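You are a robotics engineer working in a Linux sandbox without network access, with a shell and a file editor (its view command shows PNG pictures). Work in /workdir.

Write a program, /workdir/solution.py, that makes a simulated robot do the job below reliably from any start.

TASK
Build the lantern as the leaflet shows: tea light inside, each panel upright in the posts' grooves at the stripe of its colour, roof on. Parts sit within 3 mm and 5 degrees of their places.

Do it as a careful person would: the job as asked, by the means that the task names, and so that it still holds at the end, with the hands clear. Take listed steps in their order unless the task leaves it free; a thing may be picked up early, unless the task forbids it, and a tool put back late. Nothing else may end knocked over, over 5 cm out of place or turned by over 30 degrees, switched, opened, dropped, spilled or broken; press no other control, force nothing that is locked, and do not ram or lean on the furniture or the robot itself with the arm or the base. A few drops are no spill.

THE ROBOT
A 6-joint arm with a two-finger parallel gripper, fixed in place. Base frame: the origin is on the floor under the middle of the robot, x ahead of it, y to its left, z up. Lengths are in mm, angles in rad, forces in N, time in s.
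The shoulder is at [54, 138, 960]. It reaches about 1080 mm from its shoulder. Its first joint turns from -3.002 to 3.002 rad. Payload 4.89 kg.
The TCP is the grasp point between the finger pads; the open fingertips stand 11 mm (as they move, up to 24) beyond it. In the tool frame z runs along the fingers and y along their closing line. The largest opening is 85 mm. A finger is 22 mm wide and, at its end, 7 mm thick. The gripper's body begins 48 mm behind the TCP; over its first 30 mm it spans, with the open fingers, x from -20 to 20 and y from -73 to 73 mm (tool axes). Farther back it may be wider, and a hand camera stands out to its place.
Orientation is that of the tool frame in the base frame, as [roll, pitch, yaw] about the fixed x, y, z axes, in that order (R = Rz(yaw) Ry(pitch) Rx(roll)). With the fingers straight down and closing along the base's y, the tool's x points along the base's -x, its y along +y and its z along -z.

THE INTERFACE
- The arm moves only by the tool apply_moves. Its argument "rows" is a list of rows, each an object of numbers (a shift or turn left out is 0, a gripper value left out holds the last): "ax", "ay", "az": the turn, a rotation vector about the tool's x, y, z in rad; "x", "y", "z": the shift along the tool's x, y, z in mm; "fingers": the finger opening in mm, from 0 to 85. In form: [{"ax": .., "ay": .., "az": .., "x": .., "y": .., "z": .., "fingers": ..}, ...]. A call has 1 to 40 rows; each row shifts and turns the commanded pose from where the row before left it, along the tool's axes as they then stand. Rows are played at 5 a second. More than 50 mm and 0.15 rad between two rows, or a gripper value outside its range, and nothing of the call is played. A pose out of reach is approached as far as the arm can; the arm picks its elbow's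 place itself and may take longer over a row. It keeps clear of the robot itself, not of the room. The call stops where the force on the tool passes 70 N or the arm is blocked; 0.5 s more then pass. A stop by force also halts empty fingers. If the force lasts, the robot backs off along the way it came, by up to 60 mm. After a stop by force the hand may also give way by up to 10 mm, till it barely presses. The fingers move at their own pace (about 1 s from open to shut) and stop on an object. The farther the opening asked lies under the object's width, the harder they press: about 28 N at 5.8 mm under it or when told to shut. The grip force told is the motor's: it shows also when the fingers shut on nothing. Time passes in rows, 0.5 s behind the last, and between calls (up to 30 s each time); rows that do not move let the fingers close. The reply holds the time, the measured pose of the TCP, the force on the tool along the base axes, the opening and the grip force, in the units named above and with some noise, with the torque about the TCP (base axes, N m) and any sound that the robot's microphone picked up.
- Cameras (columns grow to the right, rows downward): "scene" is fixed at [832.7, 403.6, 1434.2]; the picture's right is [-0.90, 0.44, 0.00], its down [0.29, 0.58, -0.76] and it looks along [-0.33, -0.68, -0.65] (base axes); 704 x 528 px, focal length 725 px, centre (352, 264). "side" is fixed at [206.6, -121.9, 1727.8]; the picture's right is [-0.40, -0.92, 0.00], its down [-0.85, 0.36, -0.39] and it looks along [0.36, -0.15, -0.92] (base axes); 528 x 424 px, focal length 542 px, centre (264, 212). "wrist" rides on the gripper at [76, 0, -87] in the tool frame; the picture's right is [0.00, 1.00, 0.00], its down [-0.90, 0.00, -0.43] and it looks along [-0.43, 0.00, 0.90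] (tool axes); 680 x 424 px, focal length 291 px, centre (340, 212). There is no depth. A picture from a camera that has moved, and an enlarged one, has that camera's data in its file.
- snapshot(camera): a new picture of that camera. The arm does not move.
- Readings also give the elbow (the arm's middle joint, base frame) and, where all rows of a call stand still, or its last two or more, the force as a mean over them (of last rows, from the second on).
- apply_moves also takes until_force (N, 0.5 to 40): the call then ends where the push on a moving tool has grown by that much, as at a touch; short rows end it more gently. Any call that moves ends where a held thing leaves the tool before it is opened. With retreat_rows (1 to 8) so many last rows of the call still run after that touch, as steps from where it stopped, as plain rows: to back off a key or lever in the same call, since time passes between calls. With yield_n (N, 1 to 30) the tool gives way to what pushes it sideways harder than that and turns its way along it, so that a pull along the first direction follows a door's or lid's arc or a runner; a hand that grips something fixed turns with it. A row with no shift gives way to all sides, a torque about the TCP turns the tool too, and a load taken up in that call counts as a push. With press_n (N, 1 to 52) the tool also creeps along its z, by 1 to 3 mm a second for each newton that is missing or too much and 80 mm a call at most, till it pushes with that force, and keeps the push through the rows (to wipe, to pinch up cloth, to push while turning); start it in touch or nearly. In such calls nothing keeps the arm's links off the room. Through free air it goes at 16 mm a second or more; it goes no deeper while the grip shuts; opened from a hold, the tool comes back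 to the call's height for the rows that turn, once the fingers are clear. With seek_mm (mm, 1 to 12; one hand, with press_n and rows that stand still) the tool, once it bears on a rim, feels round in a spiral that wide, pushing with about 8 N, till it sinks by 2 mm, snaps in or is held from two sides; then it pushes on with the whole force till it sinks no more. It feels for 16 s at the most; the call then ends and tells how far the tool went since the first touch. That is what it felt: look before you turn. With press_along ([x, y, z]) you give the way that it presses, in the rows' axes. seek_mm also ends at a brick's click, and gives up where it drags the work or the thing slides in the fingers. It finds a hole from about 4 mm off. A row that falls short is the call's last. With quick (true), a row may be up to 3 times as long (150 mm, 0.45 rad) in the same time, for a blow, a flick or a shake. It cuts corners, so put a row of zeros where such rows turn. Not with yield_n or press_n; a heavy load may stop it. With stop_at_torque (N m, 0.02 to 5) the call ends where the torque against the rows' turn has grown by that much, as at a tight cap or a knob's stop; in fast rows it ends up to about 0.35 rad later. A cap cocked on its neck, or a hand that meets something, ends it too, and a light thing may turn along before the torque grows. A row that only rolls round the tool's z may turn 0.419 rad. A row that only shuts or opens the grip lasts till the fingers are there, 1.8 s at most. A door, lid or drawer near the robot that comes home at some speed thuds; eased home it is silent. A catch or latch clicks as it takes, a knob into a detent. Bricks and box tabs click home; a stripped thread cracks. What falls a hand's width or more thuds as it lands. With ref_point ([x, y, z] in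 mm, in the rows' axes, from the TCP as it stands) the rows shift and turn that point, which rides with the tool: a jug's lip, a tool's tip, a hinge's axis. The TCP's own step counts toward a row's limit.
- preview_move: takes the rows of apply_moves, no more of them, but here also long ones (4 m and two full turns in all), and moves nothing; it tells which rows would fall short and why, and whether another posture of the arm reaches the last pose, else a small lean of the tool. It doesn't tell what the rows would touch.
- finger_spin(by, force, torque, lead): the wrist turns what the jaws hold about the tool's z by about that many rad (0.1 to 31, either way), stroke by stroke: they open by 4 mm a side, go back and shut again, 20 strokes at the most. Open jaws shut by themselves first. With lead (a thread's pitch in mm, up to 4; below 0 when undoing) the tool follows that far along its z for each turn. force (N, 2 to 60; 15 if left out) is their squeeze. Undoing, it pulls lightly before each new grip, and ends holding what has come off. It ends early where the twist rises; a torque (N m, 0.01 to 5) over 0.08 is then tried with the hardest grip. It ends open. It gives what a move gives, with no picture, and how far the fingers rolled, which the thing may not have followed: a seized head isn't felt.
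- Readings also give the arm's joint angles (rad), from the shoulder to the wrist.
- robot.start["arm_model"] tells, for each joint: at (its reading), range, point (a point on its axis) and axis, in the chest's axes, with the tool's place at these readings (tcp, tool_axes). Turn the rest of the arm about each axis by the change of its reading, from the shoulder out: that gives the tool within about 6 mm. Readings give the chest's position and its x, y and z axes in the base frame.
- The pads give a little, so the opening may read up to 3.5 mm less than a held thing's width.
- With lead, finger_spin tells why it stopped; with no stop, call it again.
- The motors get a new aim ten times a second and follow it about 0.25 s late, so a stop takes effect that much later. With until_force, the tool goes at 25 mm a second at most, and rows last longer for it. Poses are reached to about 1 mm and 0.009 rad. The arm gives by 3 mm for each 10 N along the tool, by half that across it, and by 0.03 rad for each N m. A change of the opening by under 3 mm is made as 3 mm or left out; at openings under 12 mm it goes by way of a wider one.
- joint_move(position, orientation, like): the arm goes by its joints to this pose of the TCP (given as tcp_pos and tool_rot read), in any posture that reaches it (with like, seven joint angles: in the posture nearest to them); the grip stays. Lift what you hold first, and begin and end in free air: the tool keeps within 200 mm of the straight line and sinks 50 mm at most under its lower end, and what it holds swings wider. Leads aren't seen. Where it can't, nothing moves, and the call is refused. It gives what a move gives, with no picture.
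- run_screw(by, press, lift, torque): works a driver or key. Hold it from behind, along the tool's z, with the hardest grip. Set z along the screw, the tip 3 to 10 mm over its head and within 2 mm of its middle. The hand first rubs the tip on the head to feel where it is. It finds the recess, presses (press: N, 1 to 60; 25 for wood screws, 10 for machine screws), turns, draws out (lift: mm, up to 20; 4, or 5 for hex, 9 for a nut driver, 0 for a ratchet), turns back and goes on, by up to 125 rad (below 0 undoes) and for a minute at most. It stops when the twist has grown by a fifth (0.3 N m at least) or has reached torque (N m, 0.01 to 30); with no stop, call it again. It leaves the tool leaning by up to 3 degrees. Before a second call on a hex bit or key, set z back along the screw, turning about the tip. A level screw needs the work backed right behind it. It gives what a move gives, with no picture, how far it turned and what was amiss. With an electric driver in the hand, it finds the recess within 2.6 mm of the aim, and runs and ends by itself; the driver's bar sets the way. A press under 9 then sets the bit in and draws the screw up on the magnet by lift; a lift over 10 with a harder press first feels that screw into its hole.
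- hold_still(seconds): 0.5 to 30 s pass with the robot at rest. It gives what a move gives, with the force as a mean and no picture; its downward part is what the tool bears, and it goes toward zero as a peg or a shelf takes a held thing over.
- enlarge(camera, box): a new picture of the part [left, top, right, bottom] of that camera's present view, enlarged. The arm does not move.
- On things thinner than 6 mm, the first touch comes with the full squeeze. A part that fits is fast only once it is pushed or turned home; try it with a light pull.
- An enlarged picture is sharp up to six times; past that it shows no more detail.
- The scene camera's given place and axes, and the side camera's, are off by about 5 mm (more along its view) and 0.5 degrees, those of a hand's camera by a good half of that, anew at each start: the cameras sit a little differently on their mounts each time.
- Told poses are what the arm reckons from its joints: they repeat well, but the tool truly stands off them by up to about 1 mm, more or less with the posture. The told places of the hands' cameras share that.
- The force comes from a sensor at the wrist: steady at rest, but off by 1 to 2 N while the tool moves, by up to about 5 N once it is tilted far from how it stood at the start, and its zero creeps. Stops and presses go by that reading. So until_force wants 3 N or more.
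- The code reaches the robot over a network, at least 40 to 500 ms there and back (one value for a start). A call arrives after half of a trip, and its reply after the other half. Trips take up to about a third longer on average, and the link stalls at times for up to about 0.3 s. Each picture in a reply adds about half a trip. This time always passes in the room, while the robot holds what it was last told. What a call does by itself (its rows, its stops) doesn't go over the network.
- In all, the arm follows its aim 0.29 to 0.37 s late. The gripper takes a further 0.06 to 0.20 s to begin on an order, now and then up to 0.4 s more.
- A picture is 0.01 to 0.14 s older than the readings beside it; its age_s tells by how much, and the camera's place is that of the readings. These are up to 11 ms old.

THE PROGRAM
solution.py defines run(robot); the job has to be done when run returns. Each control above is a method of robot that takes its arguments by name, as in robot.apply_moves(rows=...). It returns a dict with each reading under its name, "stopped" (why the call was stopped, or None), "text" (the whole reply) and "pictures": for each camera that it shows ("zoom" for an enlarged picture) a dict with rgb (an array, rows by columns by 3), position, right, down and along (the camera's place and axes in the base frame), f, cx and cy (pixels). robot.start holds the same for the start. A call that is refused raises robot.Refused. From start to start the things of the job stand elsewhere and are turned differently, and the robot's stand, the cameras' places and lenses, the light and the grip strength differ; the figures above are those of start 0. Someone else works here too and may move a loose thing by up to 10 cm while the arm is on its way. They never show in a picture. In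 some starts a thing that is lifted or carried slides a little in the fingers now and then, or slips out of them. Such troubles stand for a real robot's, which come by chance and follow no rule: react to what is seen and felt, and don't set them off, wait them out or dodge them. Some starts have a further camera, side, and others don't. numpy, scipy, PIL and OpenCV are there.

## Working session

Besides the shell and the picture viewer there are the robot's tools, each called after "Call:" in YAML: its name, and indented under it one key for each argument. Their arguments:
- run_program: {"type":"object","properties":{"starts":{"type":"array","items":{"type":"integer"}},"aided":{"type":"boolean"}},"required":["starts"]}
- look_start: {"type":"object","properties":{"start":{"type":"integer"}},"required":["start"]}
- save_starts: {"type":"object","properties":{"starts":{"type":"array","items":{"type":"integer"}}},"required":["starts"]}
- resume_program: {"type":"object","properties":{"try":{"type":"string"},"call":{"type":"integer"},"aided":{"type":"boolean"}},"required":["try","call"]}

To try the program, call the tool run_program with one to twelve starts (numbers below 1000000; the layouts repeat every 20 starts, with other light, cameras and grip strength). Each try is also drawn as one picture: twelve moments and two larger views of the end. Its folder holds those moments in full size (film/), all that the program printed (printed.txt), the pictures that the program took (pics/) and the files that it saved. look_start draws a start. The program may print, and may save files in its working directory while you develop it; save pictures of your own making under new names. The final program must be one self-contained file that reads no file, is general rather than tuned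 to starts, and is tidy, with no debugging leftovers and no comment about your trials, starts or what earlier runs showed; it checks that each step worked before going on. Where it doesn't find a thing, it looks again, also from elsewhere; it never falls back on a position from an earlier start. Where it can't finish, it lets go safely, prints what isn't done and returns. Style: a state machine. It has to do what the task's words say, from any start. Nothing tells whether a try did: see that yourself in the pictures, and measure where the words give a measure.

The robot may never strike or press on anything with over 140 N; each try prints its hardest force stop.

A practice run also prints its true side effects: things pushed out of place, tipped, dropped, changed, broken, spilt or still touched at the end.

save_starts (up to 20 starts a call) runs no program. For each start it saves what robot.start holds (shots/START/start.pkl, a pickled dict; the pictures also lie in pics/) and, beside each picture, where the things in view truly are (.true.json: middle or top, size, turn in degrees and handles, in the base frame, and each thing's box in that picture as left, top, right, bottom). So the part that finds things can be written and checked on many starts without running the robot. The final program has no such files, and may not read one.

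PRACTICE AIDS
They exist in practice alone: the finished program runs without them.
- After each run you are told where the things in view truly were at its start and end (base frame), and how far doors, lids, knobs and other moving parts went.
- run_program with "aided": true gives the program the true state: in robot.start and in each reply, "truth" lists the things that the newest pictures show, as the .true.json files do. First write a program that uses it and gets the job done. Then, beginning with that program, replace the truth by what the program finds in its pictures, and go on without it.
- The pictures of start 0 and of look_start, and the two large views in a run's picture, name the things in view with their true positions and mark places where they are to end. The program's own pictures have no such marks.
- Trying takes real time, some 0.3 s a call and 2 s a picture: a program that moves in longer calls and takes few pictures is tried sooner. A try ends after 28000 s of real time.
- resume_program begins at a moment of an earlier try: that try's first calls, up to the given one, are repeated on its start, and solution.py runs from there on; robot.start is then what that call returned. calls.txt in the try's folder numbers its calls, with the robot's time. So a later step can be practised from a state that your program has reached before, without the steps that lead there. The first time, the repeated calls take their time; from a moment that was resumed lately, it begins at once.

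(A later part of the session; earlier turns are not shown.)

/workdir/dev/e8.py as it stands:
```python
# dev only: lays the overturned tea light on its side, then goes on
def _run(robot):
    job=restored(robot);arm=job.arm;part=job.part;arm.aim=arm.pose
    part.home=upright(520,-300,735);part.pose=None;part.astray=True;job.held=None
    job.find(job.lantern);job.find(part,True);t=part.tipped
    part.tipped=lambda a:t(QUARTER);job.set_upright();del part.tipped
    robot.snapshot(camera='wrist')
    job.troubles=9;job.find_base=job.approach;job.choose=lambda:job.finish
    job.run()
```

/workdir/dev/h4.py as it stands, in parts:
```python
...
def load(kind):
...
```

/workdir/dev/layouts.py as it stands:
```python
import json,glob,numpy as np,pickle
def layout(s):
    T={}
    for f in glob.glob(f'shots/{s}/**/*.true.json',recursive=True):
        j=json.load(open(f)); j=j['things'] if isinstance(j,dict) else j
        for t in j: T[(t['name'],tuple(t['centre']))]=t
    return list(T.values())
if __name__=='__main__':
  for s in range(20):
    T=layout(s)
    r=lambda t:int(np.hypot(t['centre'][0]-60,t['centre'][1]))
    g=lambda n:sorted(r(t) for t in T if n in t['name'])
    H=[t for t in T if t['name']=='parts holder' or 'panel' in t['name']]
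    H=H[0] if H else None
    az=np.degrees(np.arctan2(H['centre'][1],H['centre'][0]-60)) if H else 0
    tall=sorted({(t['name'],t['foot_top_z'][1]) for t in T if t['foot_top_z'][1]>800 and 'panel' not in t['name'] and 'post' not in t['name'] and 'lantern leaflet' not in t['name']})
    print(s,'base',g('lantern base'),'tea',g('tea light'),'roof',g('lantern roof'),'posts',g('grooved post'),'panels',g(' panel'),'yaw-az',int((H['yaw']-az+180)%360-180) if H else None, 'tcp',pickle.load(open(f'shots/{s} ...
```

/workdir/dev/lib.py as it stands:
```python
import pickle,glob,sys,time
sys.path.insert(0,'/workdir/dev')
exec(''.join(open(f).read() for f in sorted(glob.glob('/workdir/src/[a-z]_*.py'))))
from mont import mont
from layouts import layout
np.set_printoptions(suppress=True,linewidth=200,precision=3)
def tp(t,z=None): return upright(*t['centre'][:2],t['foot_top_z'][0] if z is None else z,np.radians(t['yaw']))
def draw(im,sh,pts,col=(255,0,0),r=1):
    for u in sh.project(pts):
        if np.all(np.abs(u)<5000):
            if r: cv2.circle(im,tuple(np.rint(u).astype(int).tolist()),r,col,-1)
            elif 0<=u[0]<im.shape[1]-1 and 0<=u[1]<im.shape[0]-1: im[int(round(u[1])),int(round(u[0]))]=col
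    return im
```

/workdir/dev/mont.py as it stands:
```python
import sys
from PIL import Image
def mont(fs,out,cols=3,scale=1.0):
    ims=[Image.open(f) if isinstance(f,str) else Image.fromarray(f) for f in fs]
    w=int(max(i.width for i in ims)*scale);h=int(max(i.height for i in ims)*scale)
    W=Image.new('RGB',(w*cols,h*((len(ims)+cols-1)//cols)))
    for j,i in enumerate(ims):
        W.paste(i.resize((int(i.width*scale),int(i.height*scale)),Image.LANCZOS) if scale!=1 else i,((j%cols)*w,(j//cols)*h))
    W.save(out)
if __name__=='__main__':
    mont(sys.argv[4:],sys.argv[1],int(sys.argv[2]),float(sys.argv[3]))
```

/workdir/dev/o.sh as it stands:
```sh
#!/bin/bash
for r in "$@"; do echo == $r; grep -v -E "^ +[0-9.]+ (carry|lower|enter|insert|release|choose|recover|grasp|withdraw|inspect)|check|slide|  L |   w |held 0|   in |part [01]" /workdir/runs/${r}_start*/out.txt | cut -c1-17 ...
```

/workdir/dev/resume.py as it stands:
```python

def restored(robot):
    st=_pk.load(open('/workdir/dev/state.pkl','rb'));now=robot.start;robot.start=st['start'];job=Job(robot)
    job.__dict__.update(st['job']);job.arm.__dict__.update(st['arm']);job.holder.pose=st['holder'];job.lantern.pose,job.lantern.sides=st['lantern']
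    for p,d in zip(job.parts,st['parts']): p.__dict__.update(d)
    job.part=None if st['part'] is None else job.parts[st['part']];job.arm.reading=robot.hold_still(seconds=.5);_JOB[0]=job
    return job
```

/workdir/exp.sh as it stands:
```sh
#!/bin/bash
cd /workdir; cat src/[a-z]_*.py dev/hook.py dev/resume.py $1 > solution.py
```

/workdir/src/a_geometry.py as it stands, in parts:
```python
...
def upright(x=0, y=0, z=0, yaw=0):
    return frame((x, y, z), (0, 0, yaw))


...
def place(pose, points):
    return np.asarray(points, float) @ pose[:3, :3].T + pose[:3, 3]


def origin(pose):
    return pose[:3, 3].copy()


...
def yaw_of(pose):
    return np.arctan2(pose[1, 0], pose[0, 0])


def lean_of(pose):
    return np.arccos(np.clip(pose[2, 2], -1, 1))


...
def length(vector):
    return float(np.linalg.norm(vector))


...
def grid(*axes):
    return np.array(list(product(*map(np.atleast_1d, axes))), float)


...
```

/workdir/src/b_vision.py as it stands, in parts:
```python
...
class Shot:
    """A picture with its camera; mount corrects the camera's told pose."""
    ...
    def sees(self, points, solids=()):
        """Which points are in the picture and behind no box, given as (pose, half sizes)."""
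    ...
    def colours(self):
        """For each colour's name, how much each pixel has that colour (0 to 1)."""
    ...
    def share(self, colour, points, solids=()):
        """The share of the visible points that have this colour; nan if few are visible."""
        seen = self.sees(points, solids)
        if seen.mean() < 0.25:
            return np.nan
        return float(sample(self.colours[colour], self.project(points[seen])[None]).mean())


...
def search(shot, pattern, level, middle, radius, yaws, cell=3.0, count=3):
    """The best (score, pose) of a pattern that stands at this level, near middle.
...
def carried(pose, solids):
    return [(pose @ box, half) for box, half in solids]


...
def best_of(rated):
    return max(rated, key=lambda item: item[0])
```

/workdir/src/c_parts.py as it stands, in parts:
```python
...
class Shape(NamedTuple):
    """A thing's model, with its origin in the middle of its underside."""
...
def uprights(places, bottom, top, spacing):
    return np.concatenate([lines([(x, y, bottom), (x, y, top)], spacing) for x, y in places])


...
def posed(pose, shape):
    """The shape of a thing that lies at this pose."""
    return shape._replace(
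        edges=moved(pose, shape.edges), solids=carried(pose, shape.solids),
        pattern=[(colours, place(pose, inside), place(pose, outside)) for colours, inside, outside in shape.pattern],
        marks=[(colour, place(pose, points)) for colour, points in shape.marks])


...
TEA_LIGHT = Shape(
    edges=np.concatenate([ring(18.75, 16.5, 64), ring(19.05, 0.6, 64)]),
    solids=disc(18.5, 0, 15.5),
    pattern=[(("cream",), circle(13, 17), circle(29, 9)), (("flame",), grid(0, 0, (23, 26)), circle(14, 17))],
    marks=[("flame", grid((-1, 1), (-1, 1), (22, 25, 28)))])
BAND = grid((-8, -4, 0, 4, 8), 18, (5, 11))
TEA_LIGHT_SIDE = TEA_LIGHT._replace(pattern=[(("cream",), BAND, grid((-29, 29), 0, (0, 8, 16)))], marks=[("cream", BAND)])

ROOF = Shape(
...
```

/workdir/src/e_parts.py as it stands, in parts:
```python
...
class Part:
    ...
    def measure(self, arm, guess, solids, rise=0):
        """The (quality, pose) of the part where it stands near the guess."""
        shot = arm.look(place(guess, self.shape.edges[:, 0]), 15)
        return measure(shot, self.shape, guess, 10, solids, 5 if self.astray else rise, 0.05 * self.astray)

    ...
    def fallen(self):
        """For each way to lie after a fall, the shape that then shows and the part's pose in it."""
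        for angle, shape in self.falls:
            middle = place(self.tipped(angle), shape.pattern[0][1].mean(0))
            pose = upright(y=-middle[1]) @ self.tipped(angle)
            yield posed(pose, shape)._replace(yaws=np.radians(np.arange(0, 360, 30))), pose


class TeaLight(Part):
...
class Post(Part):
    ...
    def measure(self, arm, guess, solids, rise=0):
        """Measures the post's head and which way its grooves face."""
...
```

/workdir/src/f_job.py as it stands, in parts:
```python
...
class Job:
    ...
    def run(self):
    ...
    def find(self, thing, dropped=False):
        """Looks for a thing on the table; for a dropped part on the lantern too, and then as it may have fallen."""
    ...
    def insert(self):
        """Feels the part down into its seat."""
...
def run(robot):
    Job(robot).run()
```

View /workdir/pics/a.png

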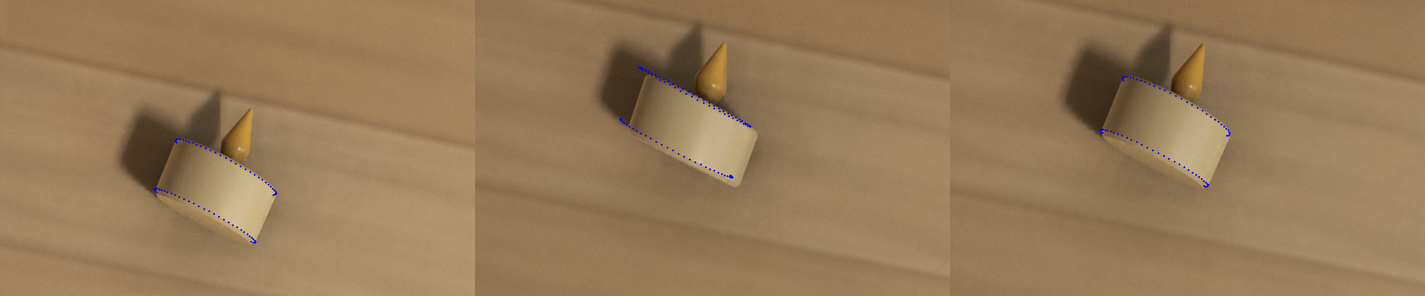

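```bash
cd /workdir && python3 - <<'EOF'
def sub(f,a,b):
    s=open(f).read();assert s.count(a)==1,(f,a,s.count(a));open(f,'w').write(s.replace(a,b))
sub('src/c_parts.py','''TEA_LIGHT_SIDE = TEA_LIGHT._replace(pattern=[(("cream",), BAND, grid((-29, 29), 0, (0, 8, 16)))], marks=[("cream", BAND)])
''','''TEA_LIGHT_SIDE = Shape(
    edges=np.concatenate([TEA_LIGHT.edges[::2], uprights([(-19, 0), (19, 0)], 1.5, 15, 1)]),
    solids=TEA_LIGHT.solids,
    pattern=[(("cream",), BAND, grid((-29, 29), 0, (0, 8, 16)))],
    marks=[("cream", BAND)])
''')
EOF
cat > dev/u5.py <<'EOF'
exec(open('/workdir/dev/lib.py').read())
st=pickle.load(open('/workdir/dev/state.pkl','rb'))
s,L=pickle.load(open('/workdir/runs/055_start33/log.pkl','rb'))
for k,g,idx in [(0,upright(491,-324,735),range(1,50)),(1,upright(505,-278,735),range(58,265))]:
  S,rest=list(TeaLight().fallen())[k]
  for i in idx:
    if L[i-1][0]!='enlarge': continue
    shot=Shot(list(L[i-1][2]['pictures'].values())[0],st['arm']['mount'],st['arm']['wood'])
    if not shot.sees(place(g,S.edges[:,0])).all(): continue
    rs=[measure(shot,S,g@upright(yaw=y),12,rise=4,lean=.05) for y in S.yaws]
    q,p=best_of(rs);print(k,i,round(q,2),origin(p).round(1),round(np.degrees(yaw_of(p))),round(lean_of(p),2),origin(shot.eye).round())
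EOF
cd dev && python3 u5.py
```

```text
0 36 0.36 [ 494.6 -309.5  734.5] -152 0.0 [ 519. -138. 1186.]
0 47 0.47 [ 496.3 -310.9  734. ] -157 0.02 [ 514. -315. 1185.]
0 49 0.0 [ 502.  -333.2  735.5] 6 0.01 [ 468. -381. 1185.]
1 62 0.71 [ 505.8 -280.2  736.6] -149 0.01 [ 513. -314. 1184.]
1 83 0.71 [ 503.9 -281.7  736.5] -149 0.02 [ 351. -381. 1185.]
1 89 0.76 [ 505.6 -279.7  738.7] -149 0.06 [ 519. -138. 1186.]
1 130 0.72 [ 504.  -282.   736.7] -149 0.02 [ 350. -381. 1186.]
1 132 0.64 [ 504.4 -281.7  736.1] -149 0.02 [ 350. -381. 1186.]
1 134 0.56 [ 504.4 -279.2  735.5] -149 0.07 [ 414. -333. 1186.]
1 142 0.71 [ 505.8 -280.2  737.1] -150 0.01 [ 497. -214. 1186.]
1 144 0.73 [ 505.8 -280.2  736.8] -150 0.01 [ 497. -214. 1186.]
1 146 0.69 [ 504.9 -279.4  737. ] -150 0.02 [ 474. -291. 1186.]
1 164 0.73 [ 505.8 -280.7  736.8] -149 0.02 [ 513. -314. 1185.]
1 186 0.68 [ 504.5 -281.5  736.4] -149 0.03 [ 350. -382. 1185.]
1 192 0.73 [ 505.5 -279.7  738.6] -149 0.05 [ 518. -139. 1185.]
1 204 0.73 [ 506.  -280.7  736.8] -149 0.02 [ 513. -315. 1186.]
1 209 0.61 [ 505.  -279.1  738.9] -151 0.04 [ 559. -249. 1186.]
1 211 0.73 [ 505.7 -280.8  736.5] -151 0.03 [ 513. -315. 1186.]
1 215 0.74 [ 505.9 -280.8  736.8] -149 0.02 [ 513. -314. 1186.]
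1 237 0.55 [ 503.9 -281.3  736.4] -149 0.01 [ 350. -380. 1185.]
1 243 0.7 [ 505.1 -280.   738.6] -149 0.05 [ 520. -138. 1186.]
1 258 0.63 [ 504.7 -279.1  739.1] -150 0.05 [ 560. -248. 1185.]
1 261 0.59 [ 504.7 -279.2  738.9] -150 0.05 [ 560. -248. 1185.]
1 263 0.77 [ 506.5 -281.2  737. ] -149 0.03 [ 515. -314. 1185.]
```

```bash
cd /workdir && cat > dev/u6.py <<'EOF'
exec(open('/workdir/dev/lib.py').read())
st=pickle.load(open('/workdir/dev/state.pkl','rb'))
S,rest=list(TeaLight().fallen())[0]
old=posed(rest,TEA_LIGHT_SIDE._replace(edges=TEA_LIGHT.edges))._replace(yaws=S.yaws)
g=upright(496,-325,735,np.radians(127))@upright(y=-rest[1,3]);print(origin(g),origin(rest));g=upright(*origin(g)+(4,-3,0))
for run in('055','043'):
  s,L=pickle.load(open(f'/workdir/runs/{run}_start33/log.pkl','rb'))
  for i in range(1,50 if run=='055' else 36):
    if L[i-1][0]!='enlarge': continue
    shot=Shot(list(L[i-1][2]['pictures'].values())[0],st['arm']['mount'],st['arm']['wood'])
    if not shot.sees(place(g,S.edges[:,0])).all(): continue
    for sh in (old,S):
      q,p=best_of(measure(shot,sh,g@upright(yaw=y),12,rise=4,lean=.05) for y in S.yaws);print(i,round(q,2),origin(p).round(1),round(np.degrees(yaw_of(p))),round(lean_of(p),2),end=' | ')
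    print(origin(shot.eye).round())
EOF
cd dev && python3 u6.py
```

```text
[ 510.589 -314.006  735.   ] [ 0.    18.268 24.984]
36 0.69 [ 511.1 -314.   736.7] 127 0.02 | 36 0.71 [ 510.8 -312.8  738.1] 127 0.02 | [ 519. -138. 1186.]
47 0.92 [ 511.1 -314.8  736.5] 126 0.03 | 47 0.89 [ 511.  -314.6  736.9] 124 0.02 | [ 514. -315. 1185.]
49 0.95 [ 510.7 -314.4  735.8] 122 0.04 | 49 0.95 [ 510.7 -314.5  736.1] 122 0.04 | [ 468. -381. 1185.]
22 0.68 [ 511.4 -313.5  737.3] 128 0.05 | 22 0.73 [ 511.3 -313.   736.7] 130 0.06 | [ 533.  -99. 1186.]
32 0.85 [ 511.1 -314.7  737. ] 126 0.03 | 32 0.9 [ 511.  -314.5  737.1] 128 0.04 | [ 543. -275. 1185.]
34 0.92 [ 511.  -314.8  736.6] 124 0.02 | 34 0.92 [ 510.9 -314.8  736.9] 124 0.02 | [ 504. -345. 1185.]
```

```bash
cd /workdir && cat > dev/e9.py <<'EOF'
# dev only: goes on with a fallen tea light
def _run(robot):
    job=restored(robot);arm=job.arm;part=job.part;arm.aim=arm.pose
    part.home=upright(491,-324,735);part.pose=None;part.astray=True;job.held=None
    job.find(job.lantern)
    job.troubles=9;job.find_base=job.approach;job.choose=lambda:job.finish
    job.run()
EOF
./exp.sh dev/e9.py; sed -n 96,101p runs/055_start33/calls.txt
```

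```text
96 112.5 s apply_moves
97 114.0 s apply_moves
98 115.6 s apply_moves
99 117.2 s apply_moves
100 117.3 s snapshot
101 120.5 s apply_moves
```

Call:
resume_program:
  try: "runs/055_start33"
  call: 100

```text
start 33: the program ran to its end; ended at 156 s after 34 calls; force stops 0; side effects: none; picture: runs/056_start33/film.png
truly, at the start (base frame, mm): lantern base middle [668.0, -345.0, 747.0], turned -144.0 degrees; grooved post middle [830.0, -23.0, 806.0], turned -148.0 degrees; grooved post middle [883.0, -107.0, 806.0], turned -148.0 degrees; grooved post middle [857.0, -65.0, 806.0], turned 32.0 degrees; grooved post middle [910.0, -150.0, 806.0], turned -58.0 degrees; heart panel middle [782.0, -115.0, 798.0], turned -148.0 degrees; tree panel middle [825.0, -183.0, 798.0], turned -148.0 degrees; star panel middle [761.0, -82.0, 798.0], turned -148.0 degrees; house panel middle [804.0, -149.0, 798.0], turned -148.0 degrees; battery tea light middle [491.0, -324.0, 753.0], turned 108.0 degrees; lantern roof middle [552.0, -537.0, 761.0], turned 153.0 degrees; orange strip middle [260.0, -468.0, 744.0], turned -134.0 degrees; blue short strip middle [294.0, -519.0, 744.0], turned -133.0 degrees; pink long strip middle [362.0, -536.0, 744.0], turned -134.0 degrees
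truly, at the end (base frame, mm): lantern base middle [632.0, -395.0, 747.0], turned -144.0 degrees; grooved post middle [830.0, -23.0, 806.0], turned -148.0 degrees; grooved post middle [883.0, -107.0, 806.0], turned -148.0 degrees; grooved post middle [857.0, -65.0, 806.0], turned 32.0 degrees; grooved post middle [910.0, -150.0, 806.0], turned -58.0 degrees; heart panel middle [782.0, -115.0, 798.0], turned -148.0 degrees; tree panel middle [825.0, -183.0, 798.0], turned -148.0 degrees; star panel middle [761.0, -82.0, 798.0], turned -148.0 degrees; house panel middle [804.0, -149.0, 798.0], turned -148.0 degrees; battery tea light middle [632.0, -395.0, 771.0], turned -146.0 degrees; lantern roof middle [552.0, -537.0, 761.0], turned 153.0 degrees; lantern leaflet middle [942.0, -416.0, 868.0], turned -135.0 degrees; teal short strip middle [416.0, -566.0, 744.0], turned -136.0 degrees; pink long strip middle [362.0, -536.0, 744.0], turned -134.0 degrees; pink short strip middle [421.0, -646.0, 744.0], turned -138.0 degrees; parts holder middle [819.0, -118.0, 748.0], turned -148.0 degrees
Not done: post, post, post, post, yellow panel, pink panel, blue panel, green panel, roof.
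```

```bash
cd /workdir && dev/o.sh 056
```

```text
== 056
   FOUND lantern 0.99 [ 631. -394.  735.] 36 lean 0.00
 124.5 approach tea light
   FOUND tea light 0.76 [ 523. -319.  735.] 0 lean 0.00
 154.0 finish tea light
Not done: post, post, post, post, yellow panel, pink panel, blue panel, green panel, roof.
```

```bash
cd /workdir && sed -i 's/t(QUARTER)/t(QUARTER+.03)/' dev/e8.py && ./exp.sh dev/e8.py
```

```text
(no output)
```

Call:
resume_program:
  try: "runs/028_start33"
  call: 43

```text
start 33: the program ran to its end; ended at 423 s after 292 calls; force stops 0; side effects: none; picture: runs/057_start33/film.png
truly, at the start (base frame, mm): lantern base middle [668.0, -345.0, 747.0], turned -144.0 degrees; grooved post middle [830.0, -23.0, 806.0], turned -148.0 degrees; grooved post middle [883.0, -107.0, 806.0], turned -148.0 degrees; grooved post middle [857.0, -65.0, 806.0], turned 32.0 degrees; grooved post middle [910.0, -150.0, 806.0], turned -58.0 degrees; heart panel middle [782.0, -115.0, 798.0], turned -148.0 degrees; tree panel middle [825.0, -183.0, 798.0], turned -148.0 degrees; star panel middle [761.0, -82.0, 798.0], turned -148.0 degrees; house panel middle [804.0, -149.0, 798.0], turned -148.0 degrees; battery tea light middle [491.0, -324.0, 753.0], turned 108.0 degrees; lantern roof middle [552.0, -537.0, 761.0], turned 153.0 degrees; orange strip middle [260.0, -468.0, 744.0], turned -134.0 degrees; blue short strip middle [294.0, -519.0, 744.0], turned -133.0 degrees; pink long strip middle [362.0, -536.0, 744.0], turned -134.0 degrees
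truly, at the end (base frame, mm): lantern base middle [632.0, -395.0, 747.0], turned -144.0 degrees; grooved post middle [830.0, -23.0, 806.0], turned -148.0 degrees; grooved post middle [883.0, -107.0, 806.0], turned -148.0 degrees; grooved post middle [857.0, -65.0, 806.0], turned 32.0 degrees; grooved post middle [910.0, -150.0, 806.0], turned -58.0 degrees; heart panel middle [782.0, -115.0, 798.0], turned -148.0 degrees; tree panel middle [825.0, -183.0, 798.0], turned -148.0 degrees; star panel middle [761.0, -82.0, 798.0], turned -148.0 degrees; house panel middle [804.0, -149.0, 798.0], turned -148.0 degrees; battery tea light middle [492.0, -286.0, 748.0], turned 25.0 degrees; lantern roof middle [552.0, -537.0, 761.0], turned 153.0 degrees; lantern leaflet middle [974.0, -444.0, 868.0], turned -134.0 degrees; parts holder middle [819.0, -118.0, 748.0], turned -148.0 degrees; brass thumb nut middle [1008.0, -53.0, 758.0], turned -135.0 degrees; wax melter plug middle [1249.0, -472.0, 820.0], turned 45.0 degrees; turned post middle [1064.0, 3.0, 795.0], turned -135.0 degrees
Not done: tea light, post, post, post, post, yellow panel, pink panel, blue panel, green panel, roof.
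```

```bash
cd /workdir && dev/o.sh 057
```

```text
== 057
   FOUND lantern 1.0 [ 631. -395.  735.] 36 lean 0.00
   FOUND tea light 0.91 [ 496. -325.  763.] 127 lean 2.34
  99.5 set_upright tea light
   [58] STOP stopped in row 4: touch [0.8, 1.2, 0.7] 37.3
 122.5 approach tea light
   FOUND tea light 0.76 [ 510. -287.  756.] -151 lean 1.58
 166.8 set_upright tea light
   [117] STOP stopped in row 34: the held thing left the tool [0.3, 0.5, 1.1] 33.6
   [117] KEY heard thud
set_upright: the arm did not get there (stopped in row 34: the held thing left the tool; the commanded pose is now the measured one)
 184.4 approach tea light
approach: the tea light is not to be seen
 311.6 approach tea light
   FOUND tea light 0.58 [ 931. -324.  760.] -40 lean 2.35
 414.1 set_upright tea light
   [291] STOP stopped in row 3: touch [0.8, -0.5, 0.2] 52.9
set_upright: the fingers met something
 421.3 finish tea light
Not done: tea light, post, post, post, post, yellow panel, pink panel, blue panel, green panel, roof.
```

```bash
cd /workdir && python3 - <<'EOF'
import pickle,numpy as np,cv2,sys
sys.path.insert(0,'dev')
from mont import mont
s,L=pickle.load(open('runs/057_start33/log.pkl','rb'))
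for i in range(110,120):
    k,kw,r=L[i];print(i+1,k,len(kw.get('rows',[])),r.get('tcp_pos'),r.get('tool_rot'),r.get('force'),r.get('grip_width'),r.get('finger_force'))
for i in range(286,292):
    k,kw,r=L[i];print(i+1,k,len(kw.get('rows',[])),r.get('tcp_pos'),r.get('tool_rot'),r.get('force'),r.get('grip_width'),r.get('finger_force'))
ims=[]
snaps=[i for i,(k,kw,r) in enumerate(L) if k=='snapshot' and i>117][:6]
zs=[i for i,(k,kw,r) in enumerate(L) if k=='enlarge'][-2:]
for i in snaps+zs:
    im=cv2.resize(list(L[i][2]['pictures'].values())[0]['rgb'],(680,424)).copy();cv2.putText(im,str(i+1),(4,24),0,.9,(0,255,0),2);ims.append(im)
mont(ims,'pics/a.png',3,.7)
EOF
```

```text
111 enlarge 0 None None None None None
112 apply_moves 3 [574.2, -355.3, 1101.6] [3.136, 0.002, 2.538] [0.4, 0.9, 0.0] 52.4 0.0
113 enlarge 0 None None None None None
114 apply_moves 11 [513.5, -287.7, 814.8] [-3.119, -0.169, 2.079] [-0.2, 0.5, 0.8] 52.4 0.0
115 apply_moves 10 [508.9, -281.5, 771.5] [-3.119, -0.169, 2.079] [0.0, -0.1, 0.9] 52.4 0.1
116 apply_moves 2 [508.8, -281.6, 771.5] [-3.119, -0.169, 2.079] [-0.4, -0.2, 0.9] 37.3 11.4
117 apply_moves 35 [523.8, -299.5, 813.3] [-3.141, -0.851, 0.002] [0.3, 0.5, 1.1] 33.6 0.1
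118 apply_moves 2 [523.7, -299.5, 813.2] [-3.141, -0.851, 0.002] [0.5, 0.0, 1.3] 58.9 0.1
119 apply_moves 32 [572.9, -355.2, 1101.3] [-3.142, 0.0, 2.531] [0.5, 0.1, 0.3] 58.9 0.1
120 snapshot 0 None None None None None
287 enlarge 0 None None None None None
288 apply_moves 3 [458.1, -388.6, 1101.3] [-3.14, 0.003, 2.222] [0.7, 0.9, -0.3] 58.4 0.0
289 enlarge 0 None None None None None
290 apply_moves 24 [906.9, -353.6, 804.4] [-3.138, 0.595, -2.26] [-1.1, 1.8, 4.0] 52.4 0.1
291 apply_moves 10 [907.8, -353.9, 802.8] [-3.136, 0.595, -2.26] [0.8, -0.5, 0.2] 52.9 0.0
292 apply_moves 4 [907.6, -354.0, 903.6] [3.131, 0.599, -2.269] [0.8, -0.1, 0.6] 52.9 0.1
```

View /workdir/pics/a.png

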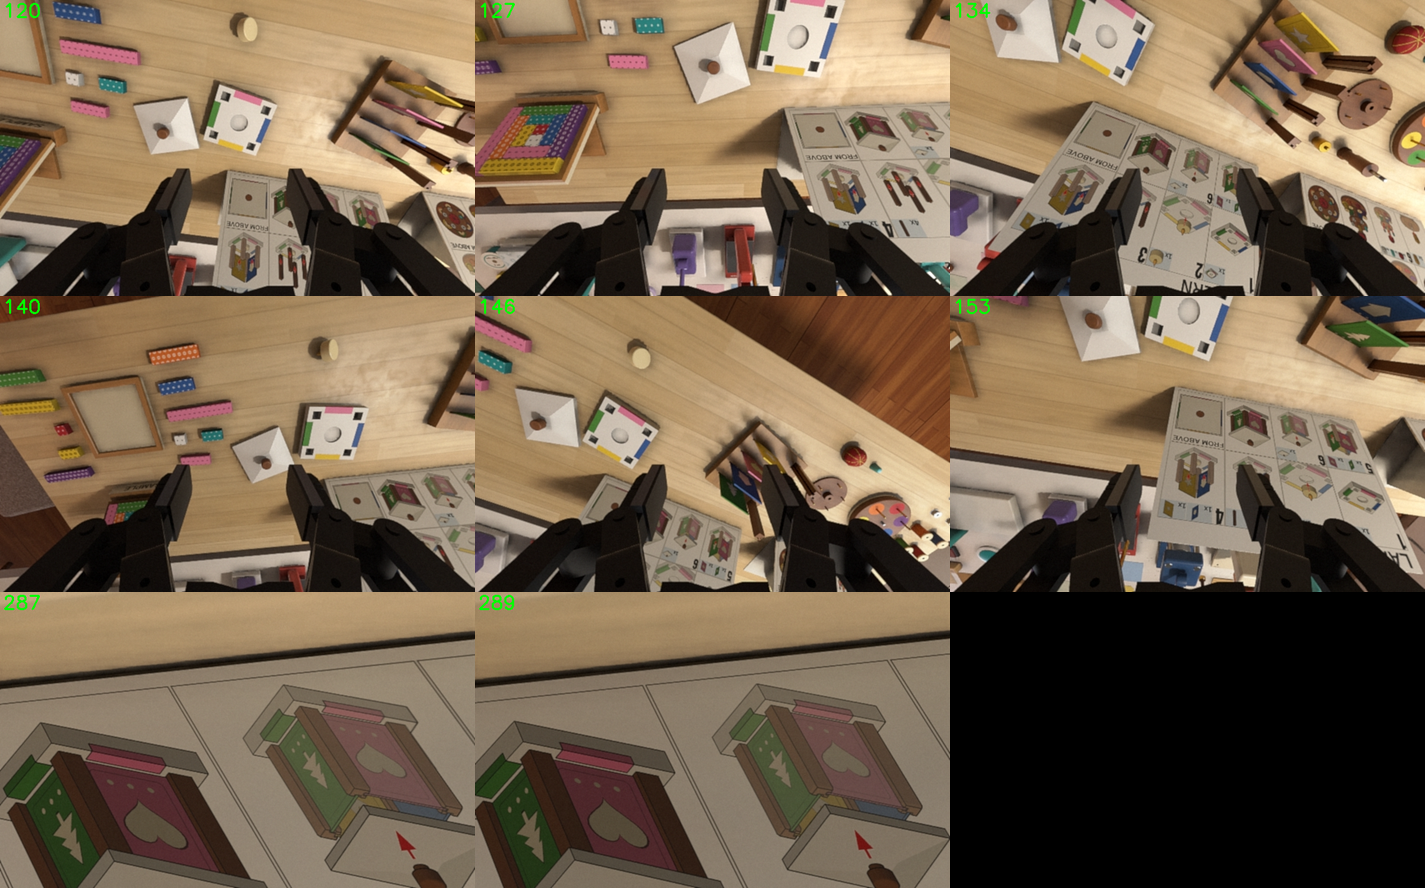

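```bash
cd /workdir && cat > dev/u7.py <<'EOF'
exec(open('/workdir/dev/lib.py').read())
st=pickle.load(open('/workdir/dev/state.pkl','rb'))
def shots(run,kind,lo,hi):
    s,L=pickle.load(open(f'/workdir/runs/{run}/log.pkl','rb'))
    for i in range(lo,min(hi,len(L))):
        if L[i-1][0]==kind: yield i,Shot(list(L[i-1][2]['pictures'].values())[0],st['arm']['mount'],st['arm']['wood'])
if __name__=='__main__':
  S,rest=list(TeaLight().fallen())[0]
  for i,sh in shots('057_start33','snapshot',118,155):
    print(i,[(round(s,2),origin(p)[:2].round().tolist()) for s,p in search(sh,S.pattern,735,(631,-395),480,S.yaws,3,5)], 'near', [(round(s,2),origin(p)[:2].round().tolist(),round(np.degrees(yaw_of(p)))) for s,p in search(sh,S.pattern,735,(492,-286),30,S.yaws,3,1)])
  g=upright(492,-286,735)
  for i,sh in shots('057_start33','enlarge',118,290):
    if sh.sees(place(g,S.edges[:,0])).all():
      q,p=best_of(measure(sh,S,g@upright(yaw=y)@upright(y=7),12,rise=4,lean=.05) for y in S.yaws);print(i,round(q,2),origin(p).round(1),round(np.degrees(yaw_of(p))),round(lean_of(p),2))
      im=sh.rgb.astype(np.uint8);pts=place(p,S.edges[:,0]);cv2.imwrite('/workdir/pics/z%d.png'%i,draw(im,sh,pts[sh.sees(pts,carried(p,S.solids))],(0,0,255))[...,::-1])
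EOF
cd dev && python3 u7.py
```

```text
120 [(1.0, [493.0, -272.0]), (1.0, [1018.0, -506.0]), (1.0, [1027.0, -74.0]), (0.99, [922.0, -608.0]), (0.95, [1060.0, -53.0])] near [(1.0, [492.0, -274.0], 0)]
127 [(1.0, [1087.0, -347.0]), (0.99, [913.0, -530.0]), (0.99, [946.0, -335.0]), (0.98, [1009.0, -431.0]), (0.97, [916.0, -335.0])] near [(0.0, [462.0, -316.0], 0)]
134 [(1.0, [1021.0, -434.0]), (1.0, [913.0, -338.0]), (0.98, [847.0, -626.0]), (0.97, [1111.0, -455.0]), (0.95, [1030.0, -80.0])] near [(0.0, [462.0, -316.0], 0)]
140 [(1.0, [496.0, -278.0]), (0.97, [979.0, -266.0]), (0.97, [910.0, -338.0]), (0.94, [940.0, -341.0]), (0.93, [775.0, -509.0])] near [(1.0, [492.0, -277.0], 120)]
146 [(1.0, [499.0, -278.0]), (1.0, [1096.0, -497.0]), (1.0, [937.0, -173.0]), (0.99, [904.0, -194.0]), (0.99, [1087.0, -470.0])] near [(1.0, [492.0, -277.0], 0)]
153 [(1.0, [1036.0, -380.0]), (0.99, [865.0, -566.0]), (0.98, [913.0, -335.0]), (0.92, [940.0, -341.0]), (0.89, [961.0, -464.0])] near [(0.0, [462.0, -316.0], 0)]
151 0.44 [ 491.2 -275.2  736.4] 111 0.02
161 0.44 [ 491.9 -282.3  737.2] 109 0.01
163 0.45 [ 489.6 -279.9  733.8] -56 0.02
166 0.37 [ 489.8 -278.6  734.3] 130 0.02
187 0.28 [ 492.5 -274.5  734.8] -125 0.01
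189 0.27 [ 494.1 -274.3  734.3] -142 0.02
191 0.5 [ 487.3 -279.9  736.2] 128 0.01
196 0.43 [ 490.7 -275.5  735.6] 111 0.03
201 0.35 [ 490.8 -280.2  733. ] 97 0.01
246 0.39 [ 491.1 -275.1  735.3] 111 0.02
256 0.45 [ 491.4 -282.9  736.4] 109 0.0
258 0.42 [ 492.3 -281.6  734.4] 102 0.02
261 0.43 [ 499.5 -289.4  734.7] 27 0.01
286 0.38 [ 486.6 -283.4  736. ] 119 0.04
```

```bash
cd /workdir && python3 - <<'EOF'
import cv2,sys
sys.path.insert(0,'dev')
from mont import mont
mont([cv2.imread(f'pics/z{i}.png')[...,::-1] for i in (151,161,163,191,196,256)],'pics/a.png',3,.6)
EOF
rm pics/z*.png
```

```text
(no output)
```

View /workdir/pics/a.png

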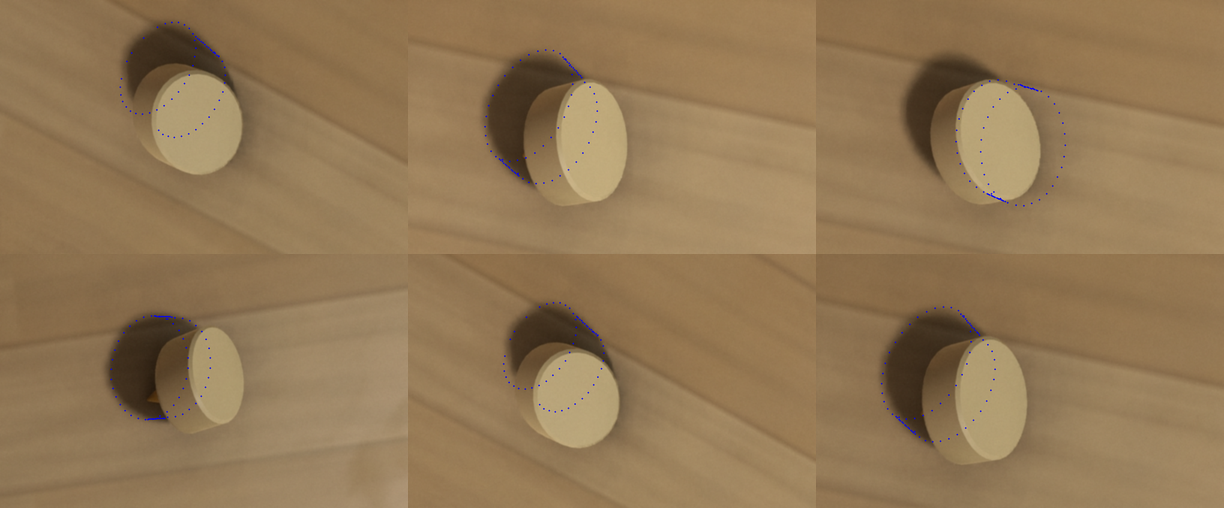

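```bash
cd /workdir && python3 - <<'EOF'
def sub(f,a,b):
    s=open(f).read();assert s.count(a)==1,(f,a,s.count(a));open(f,'w').write(s.replace(a,b))
sub('src/c_parts.py','''BAND = grid((-8, -4, 0, 4, 8), 18, (5, 11))
''','''WAX = grid((-9, 0, 9), (-6, 0, 6), (4, 12))
''')
sub('src/c_parts.py','''BAND, grid((-29, 29), 0, (0, 8, 16)))],
    marks=[("cream", BAND)])''','''WAX, grid((-29, 29), 0, (0, 8, 16)))],
    marks=[("cream", WAX)])''')
EOF
cat > dev/u8.py <<'EOF'
from u7 import *
from multiprocessing import Pool
F=list(TeaLight().fallen())
def job(a):
    run,k,near,lo,hi=a;S,rest=F[k];out=[];g=None
    for i,sh in shots(run,'snapshot',lo,hi):
        r=search(sh,S.pattern,735,near,240,S.yaws,3,3)
        rank=[n for n,(s,p) in enumerate(r) if length(origin(p)[:2]-near)<30]
        if sh.sees(np.array([[*near,750]])).all():
            out.append(f'{run} {k} snap {i} rank {rank} {[round(s,2) for s,p in r]} {[origin(r[n][1])[:2].round() for n in rank]}')
            if rank and g is None: g=r[rank[0]][1]
    for i,sh in shots(run,'enlarge',lo,hi):
        if sh.sees(place(g,S.edges[:,0])).all():
            q,p=best_of(measure(sh,S,g@upright(yaw=y),12,rise=4,lean=.05) for y in S.yaws);out.append(f'   {i} {q:.2f} {origin(p).round(1)} {np.degrees(yaw_of(p)):.0f}')
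    return '\n'.join(out)
def false(k):
    S,rest=F[k];out=[]
    for i,sh in shots('057_start33','enlarge',118,290):
        c=origin(sh.eye);ray=sh.eye[:3,:3]@np.r_[((sh.size/2-sh.centre)/sh.focal),1];pt=c+ray*(750-c[2])/ray[2];pt[2]=735
        if length(pt[:2]-(492,-286))>60 and i%2:
            out.append(round(best_of(measure(sh,S,upright(*pt,y),12,rise=4,lean=.05) for y in S.yaws)[0],2))
    return sorted(out)[::-1][:8]
with Pool(5) as P:
    a=P.map_async(false,[0,1])
    for o in P.map(job,[('057_start33',0,(492,-286),118,215),('055_start33',0,(500,-320),1,50),('055_start33',1,(503,-277),58,165)]): print(o)
    print(a.get())
EOF
cd dev && time python3 u8.py
```

```text
057_start33 0 snap 120 rank [0] [1.0, 0.36, 0.34] [array([ 495., -274.])]
057_start33 0 snap 140 rank [0] [0.89, 0.47, 0.4] [array([ 498., -274.])]
057_start33 0 snap 146 rank [0] [1.0, 0.34, 0.33] [array([ 492., -274.])]
057_start33 0 snap 160 rank [0] [1.0, 0.46, 0.43] [array([ 492., -271.])]
057_start33 0 snap 186 rank [0] [0.91, 0.49, 0.4] [array([ 498., -274.])]
057_start33 0 snap 195 rank [0] [1.0, 0.4, 0.33] [array([ 492., -274.])]
   151 0.86 [ 495.  -280.3  735.6] -33
   161 0.95 [ 493.4 -279.7  736.5] -25
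   163 0.95 [ 493.5 -279.7  736.4] -24
   166 0.91 [ 492.9 -279.7  735.5] -23
   187 0.79 [ 494.4 -281.2  737.6] -33
   189 0.83 [ 493.8 -281.   738.3] -31
   191 0.87 [ 494.1 -280.9  738.1] -30
   196 0.84 [ 494.7 -280.   735.8] -32
   201 0.95 [ 495.5 -280.6  735.9] -34
055_start33 0 snap 2 rank [0] [0.88, 0.39, 0.36] [array([ 512., -320.])]
055_start33 0 snap 7 rank [0] [0.83, 0.38, 0.38] [array([ 512., -317.])]
055_start33 0 snap 26 rank [0] [0.64, 0.42, 0.41] [array([ 515., -311.])]
055_start33 0 snap 32 rank [0] [0.9, 0.36, 0.33] [array([ 512., -320.])]
055_start33 0 snap 46 rank [0] [0.86, 0.38, 0.36] [array([ 512., -317.])]
   36 0.68 [ 500.6 -320.2  738.6] 126
   47 0.54 [ 501.8 -321.4  735.7] -126
   49 0.00 [ 500.5 -321.9  737.1] -71
055_start33 1 snap 59 rank [0] [0.99, 0.7, 0.69] [array([ 509., -277.])]
055_start33 1 snap 79 rank [0] [0.86, 0.35, 0.35] [array([ 512., -274.])]
055_start33 1 snap 86 rank [0] [0.99, 0.34, 0.32] [array([ 515., -277.])]
055_start33 1 snap 100 rank [0] [0.99, 0.42, 0.42] [array([ 509., -277.])]
055_start33 1 snap 128 rank [0] [0.92, 0.34, 0.34] [array([ 512., -274.])]
055_start33 1 snap 138 rank [0] [0.99, 0.34, 0.32] [array([ 512., -280.])]
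055_start33 1 snap 161 rank [0] [1.0, 0.44, 0.37] [array([ 509., -274.])]
   62 0.71 [ 505.9 -280.4  736.7] -149
   83 0.68 [ 504.2 -281.7  735.4] -149
   89 0.77 [ 505.6 -279.7  738.6] -149
   130 0.60 [ 503.5 -280.7  736.2] -149
   132 0.66 [ 504.2 -281.8  736.4] -149
   134 0.56 [ 504.2 -279.9  736.2] -149
   142 0.71 [ 505.8 -280.2  737.1] -150
   144 0.73 [ 505.8 -280.2  736.9] -150
   146 0.72 [ 504.9 -279.4  737. ] -150
   164 0.74 [ 505.9 -280.8  736.8] -149
[[0.62, 0.53, 0.51, 0.51, 0.5, 0.49, 0.49, 0.48], [0.68, 0.5, 0.49, 0.48, 0.39, 0.36, 0.35, 0.34]]
real	2m27.343s
user	4m23.198s
sys	0m23.510s
```

```bash
cd /workdir && sed -i 's/upright(yaw=y),12,rise/upright(yaw=y),24,rise/; s/a=P.map_async(false,\[0,1\])/pass/; s/print(a.get())/pass/' dev/u8.py && cd dev && time python3 u8.py | grep -v snap | tr -s ' ' | tr '\n' '|'
```

```text
 151 0.84 [ 494.5 -279.9 735.6] -31| 161 0.91 [ 494.3 -280.2 737.3] -29| 163 0.90 [ 494.3 -280. 737.4] -27| 166 0.91 [ 494. -280.1 737.3] -28| 187 0.77 [ 493.6 -281.3 738.6] -31| 189 0.80 [ 493.7 -281.2 738.7] -31| 191 0.87 [ 494.1 -280.8 738.1] -30| 196 0.86 [ 494.3 -279.8 735.8] -31| 201 0.91 [ 494.7 -280. 736.7] -30| 36 0.74 [ 501.9 -321.7 737.3] 131| 47 0.49 [ 501. -320.4 733.9] 22| 49 0.00 [ 493.1 -325.7 734.4] -66| 62 0.73 [ 505.7 -279.9 736.5] -149| 83 0.70 [ 504.1 -281.5 736.1] -149| 89 0.77 [ 505.7 -279.5 739.3] -149| 130 0.73 [ 504.1 -281.8 736.4] -149| 132 0.57 [ 503.7 -281.1 736.7] -149| 134 0.56 [ 504.8 -279.5 734.9] -149| 142 0.70 [ 505.9 -280.2 737.3] -150| 144 0.72 [ 505.8 -280.2 736.9] -150| 146 0.68 [ 504.9 -279.4 737. ] -149| 164 0.73 [ 505.5 -280.1 736.5] -149|
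real	0m32.731s
user	0m57.224s
sys	0m4.198s
```

```bash
cd /workdir && cat > dev/u9.py <<'EOF'
from u7 import *
S,rest=list(TeaLight().fallen())[0];ims=[]
g=upright(501.5,-321,736,np.radians(127))
for i,sh in shots('055_start33','enlarge',36,50):
    if sh.sees(place(g,S.edges[:,0])).all():
        q,p=measure(sh,S._replace(marks=[]),g,6,rise=4,lean=.05);print(i,q,origin(p),sh.share('cream',place(p,S.marks[0][1])))
        im=sh.rgb.astype(np.uint8);draw(im,sh,place(p,S.marks[0][1]),(255,0,0),2);ims+=[im,cv2.cvtColor((sh.colours['cream']*255).astype(np.uint8),cv2.COLOR_GRAY2RGB)]
mont(ims,'/workdir/pics/a.png',6,.35)
EOF
cd dev && python3 u9.py
```

```text
36 0.7457627118644068 [ 501.15  -320.624  738.469] 0.5138988494873047
47 0.9113924050632911 [ 500.879 -321.84   737.347] 0.1666666716337204
49 0.9358974358974359 [ 500.311 -321.591  736.839] 0.05386993661522865
```

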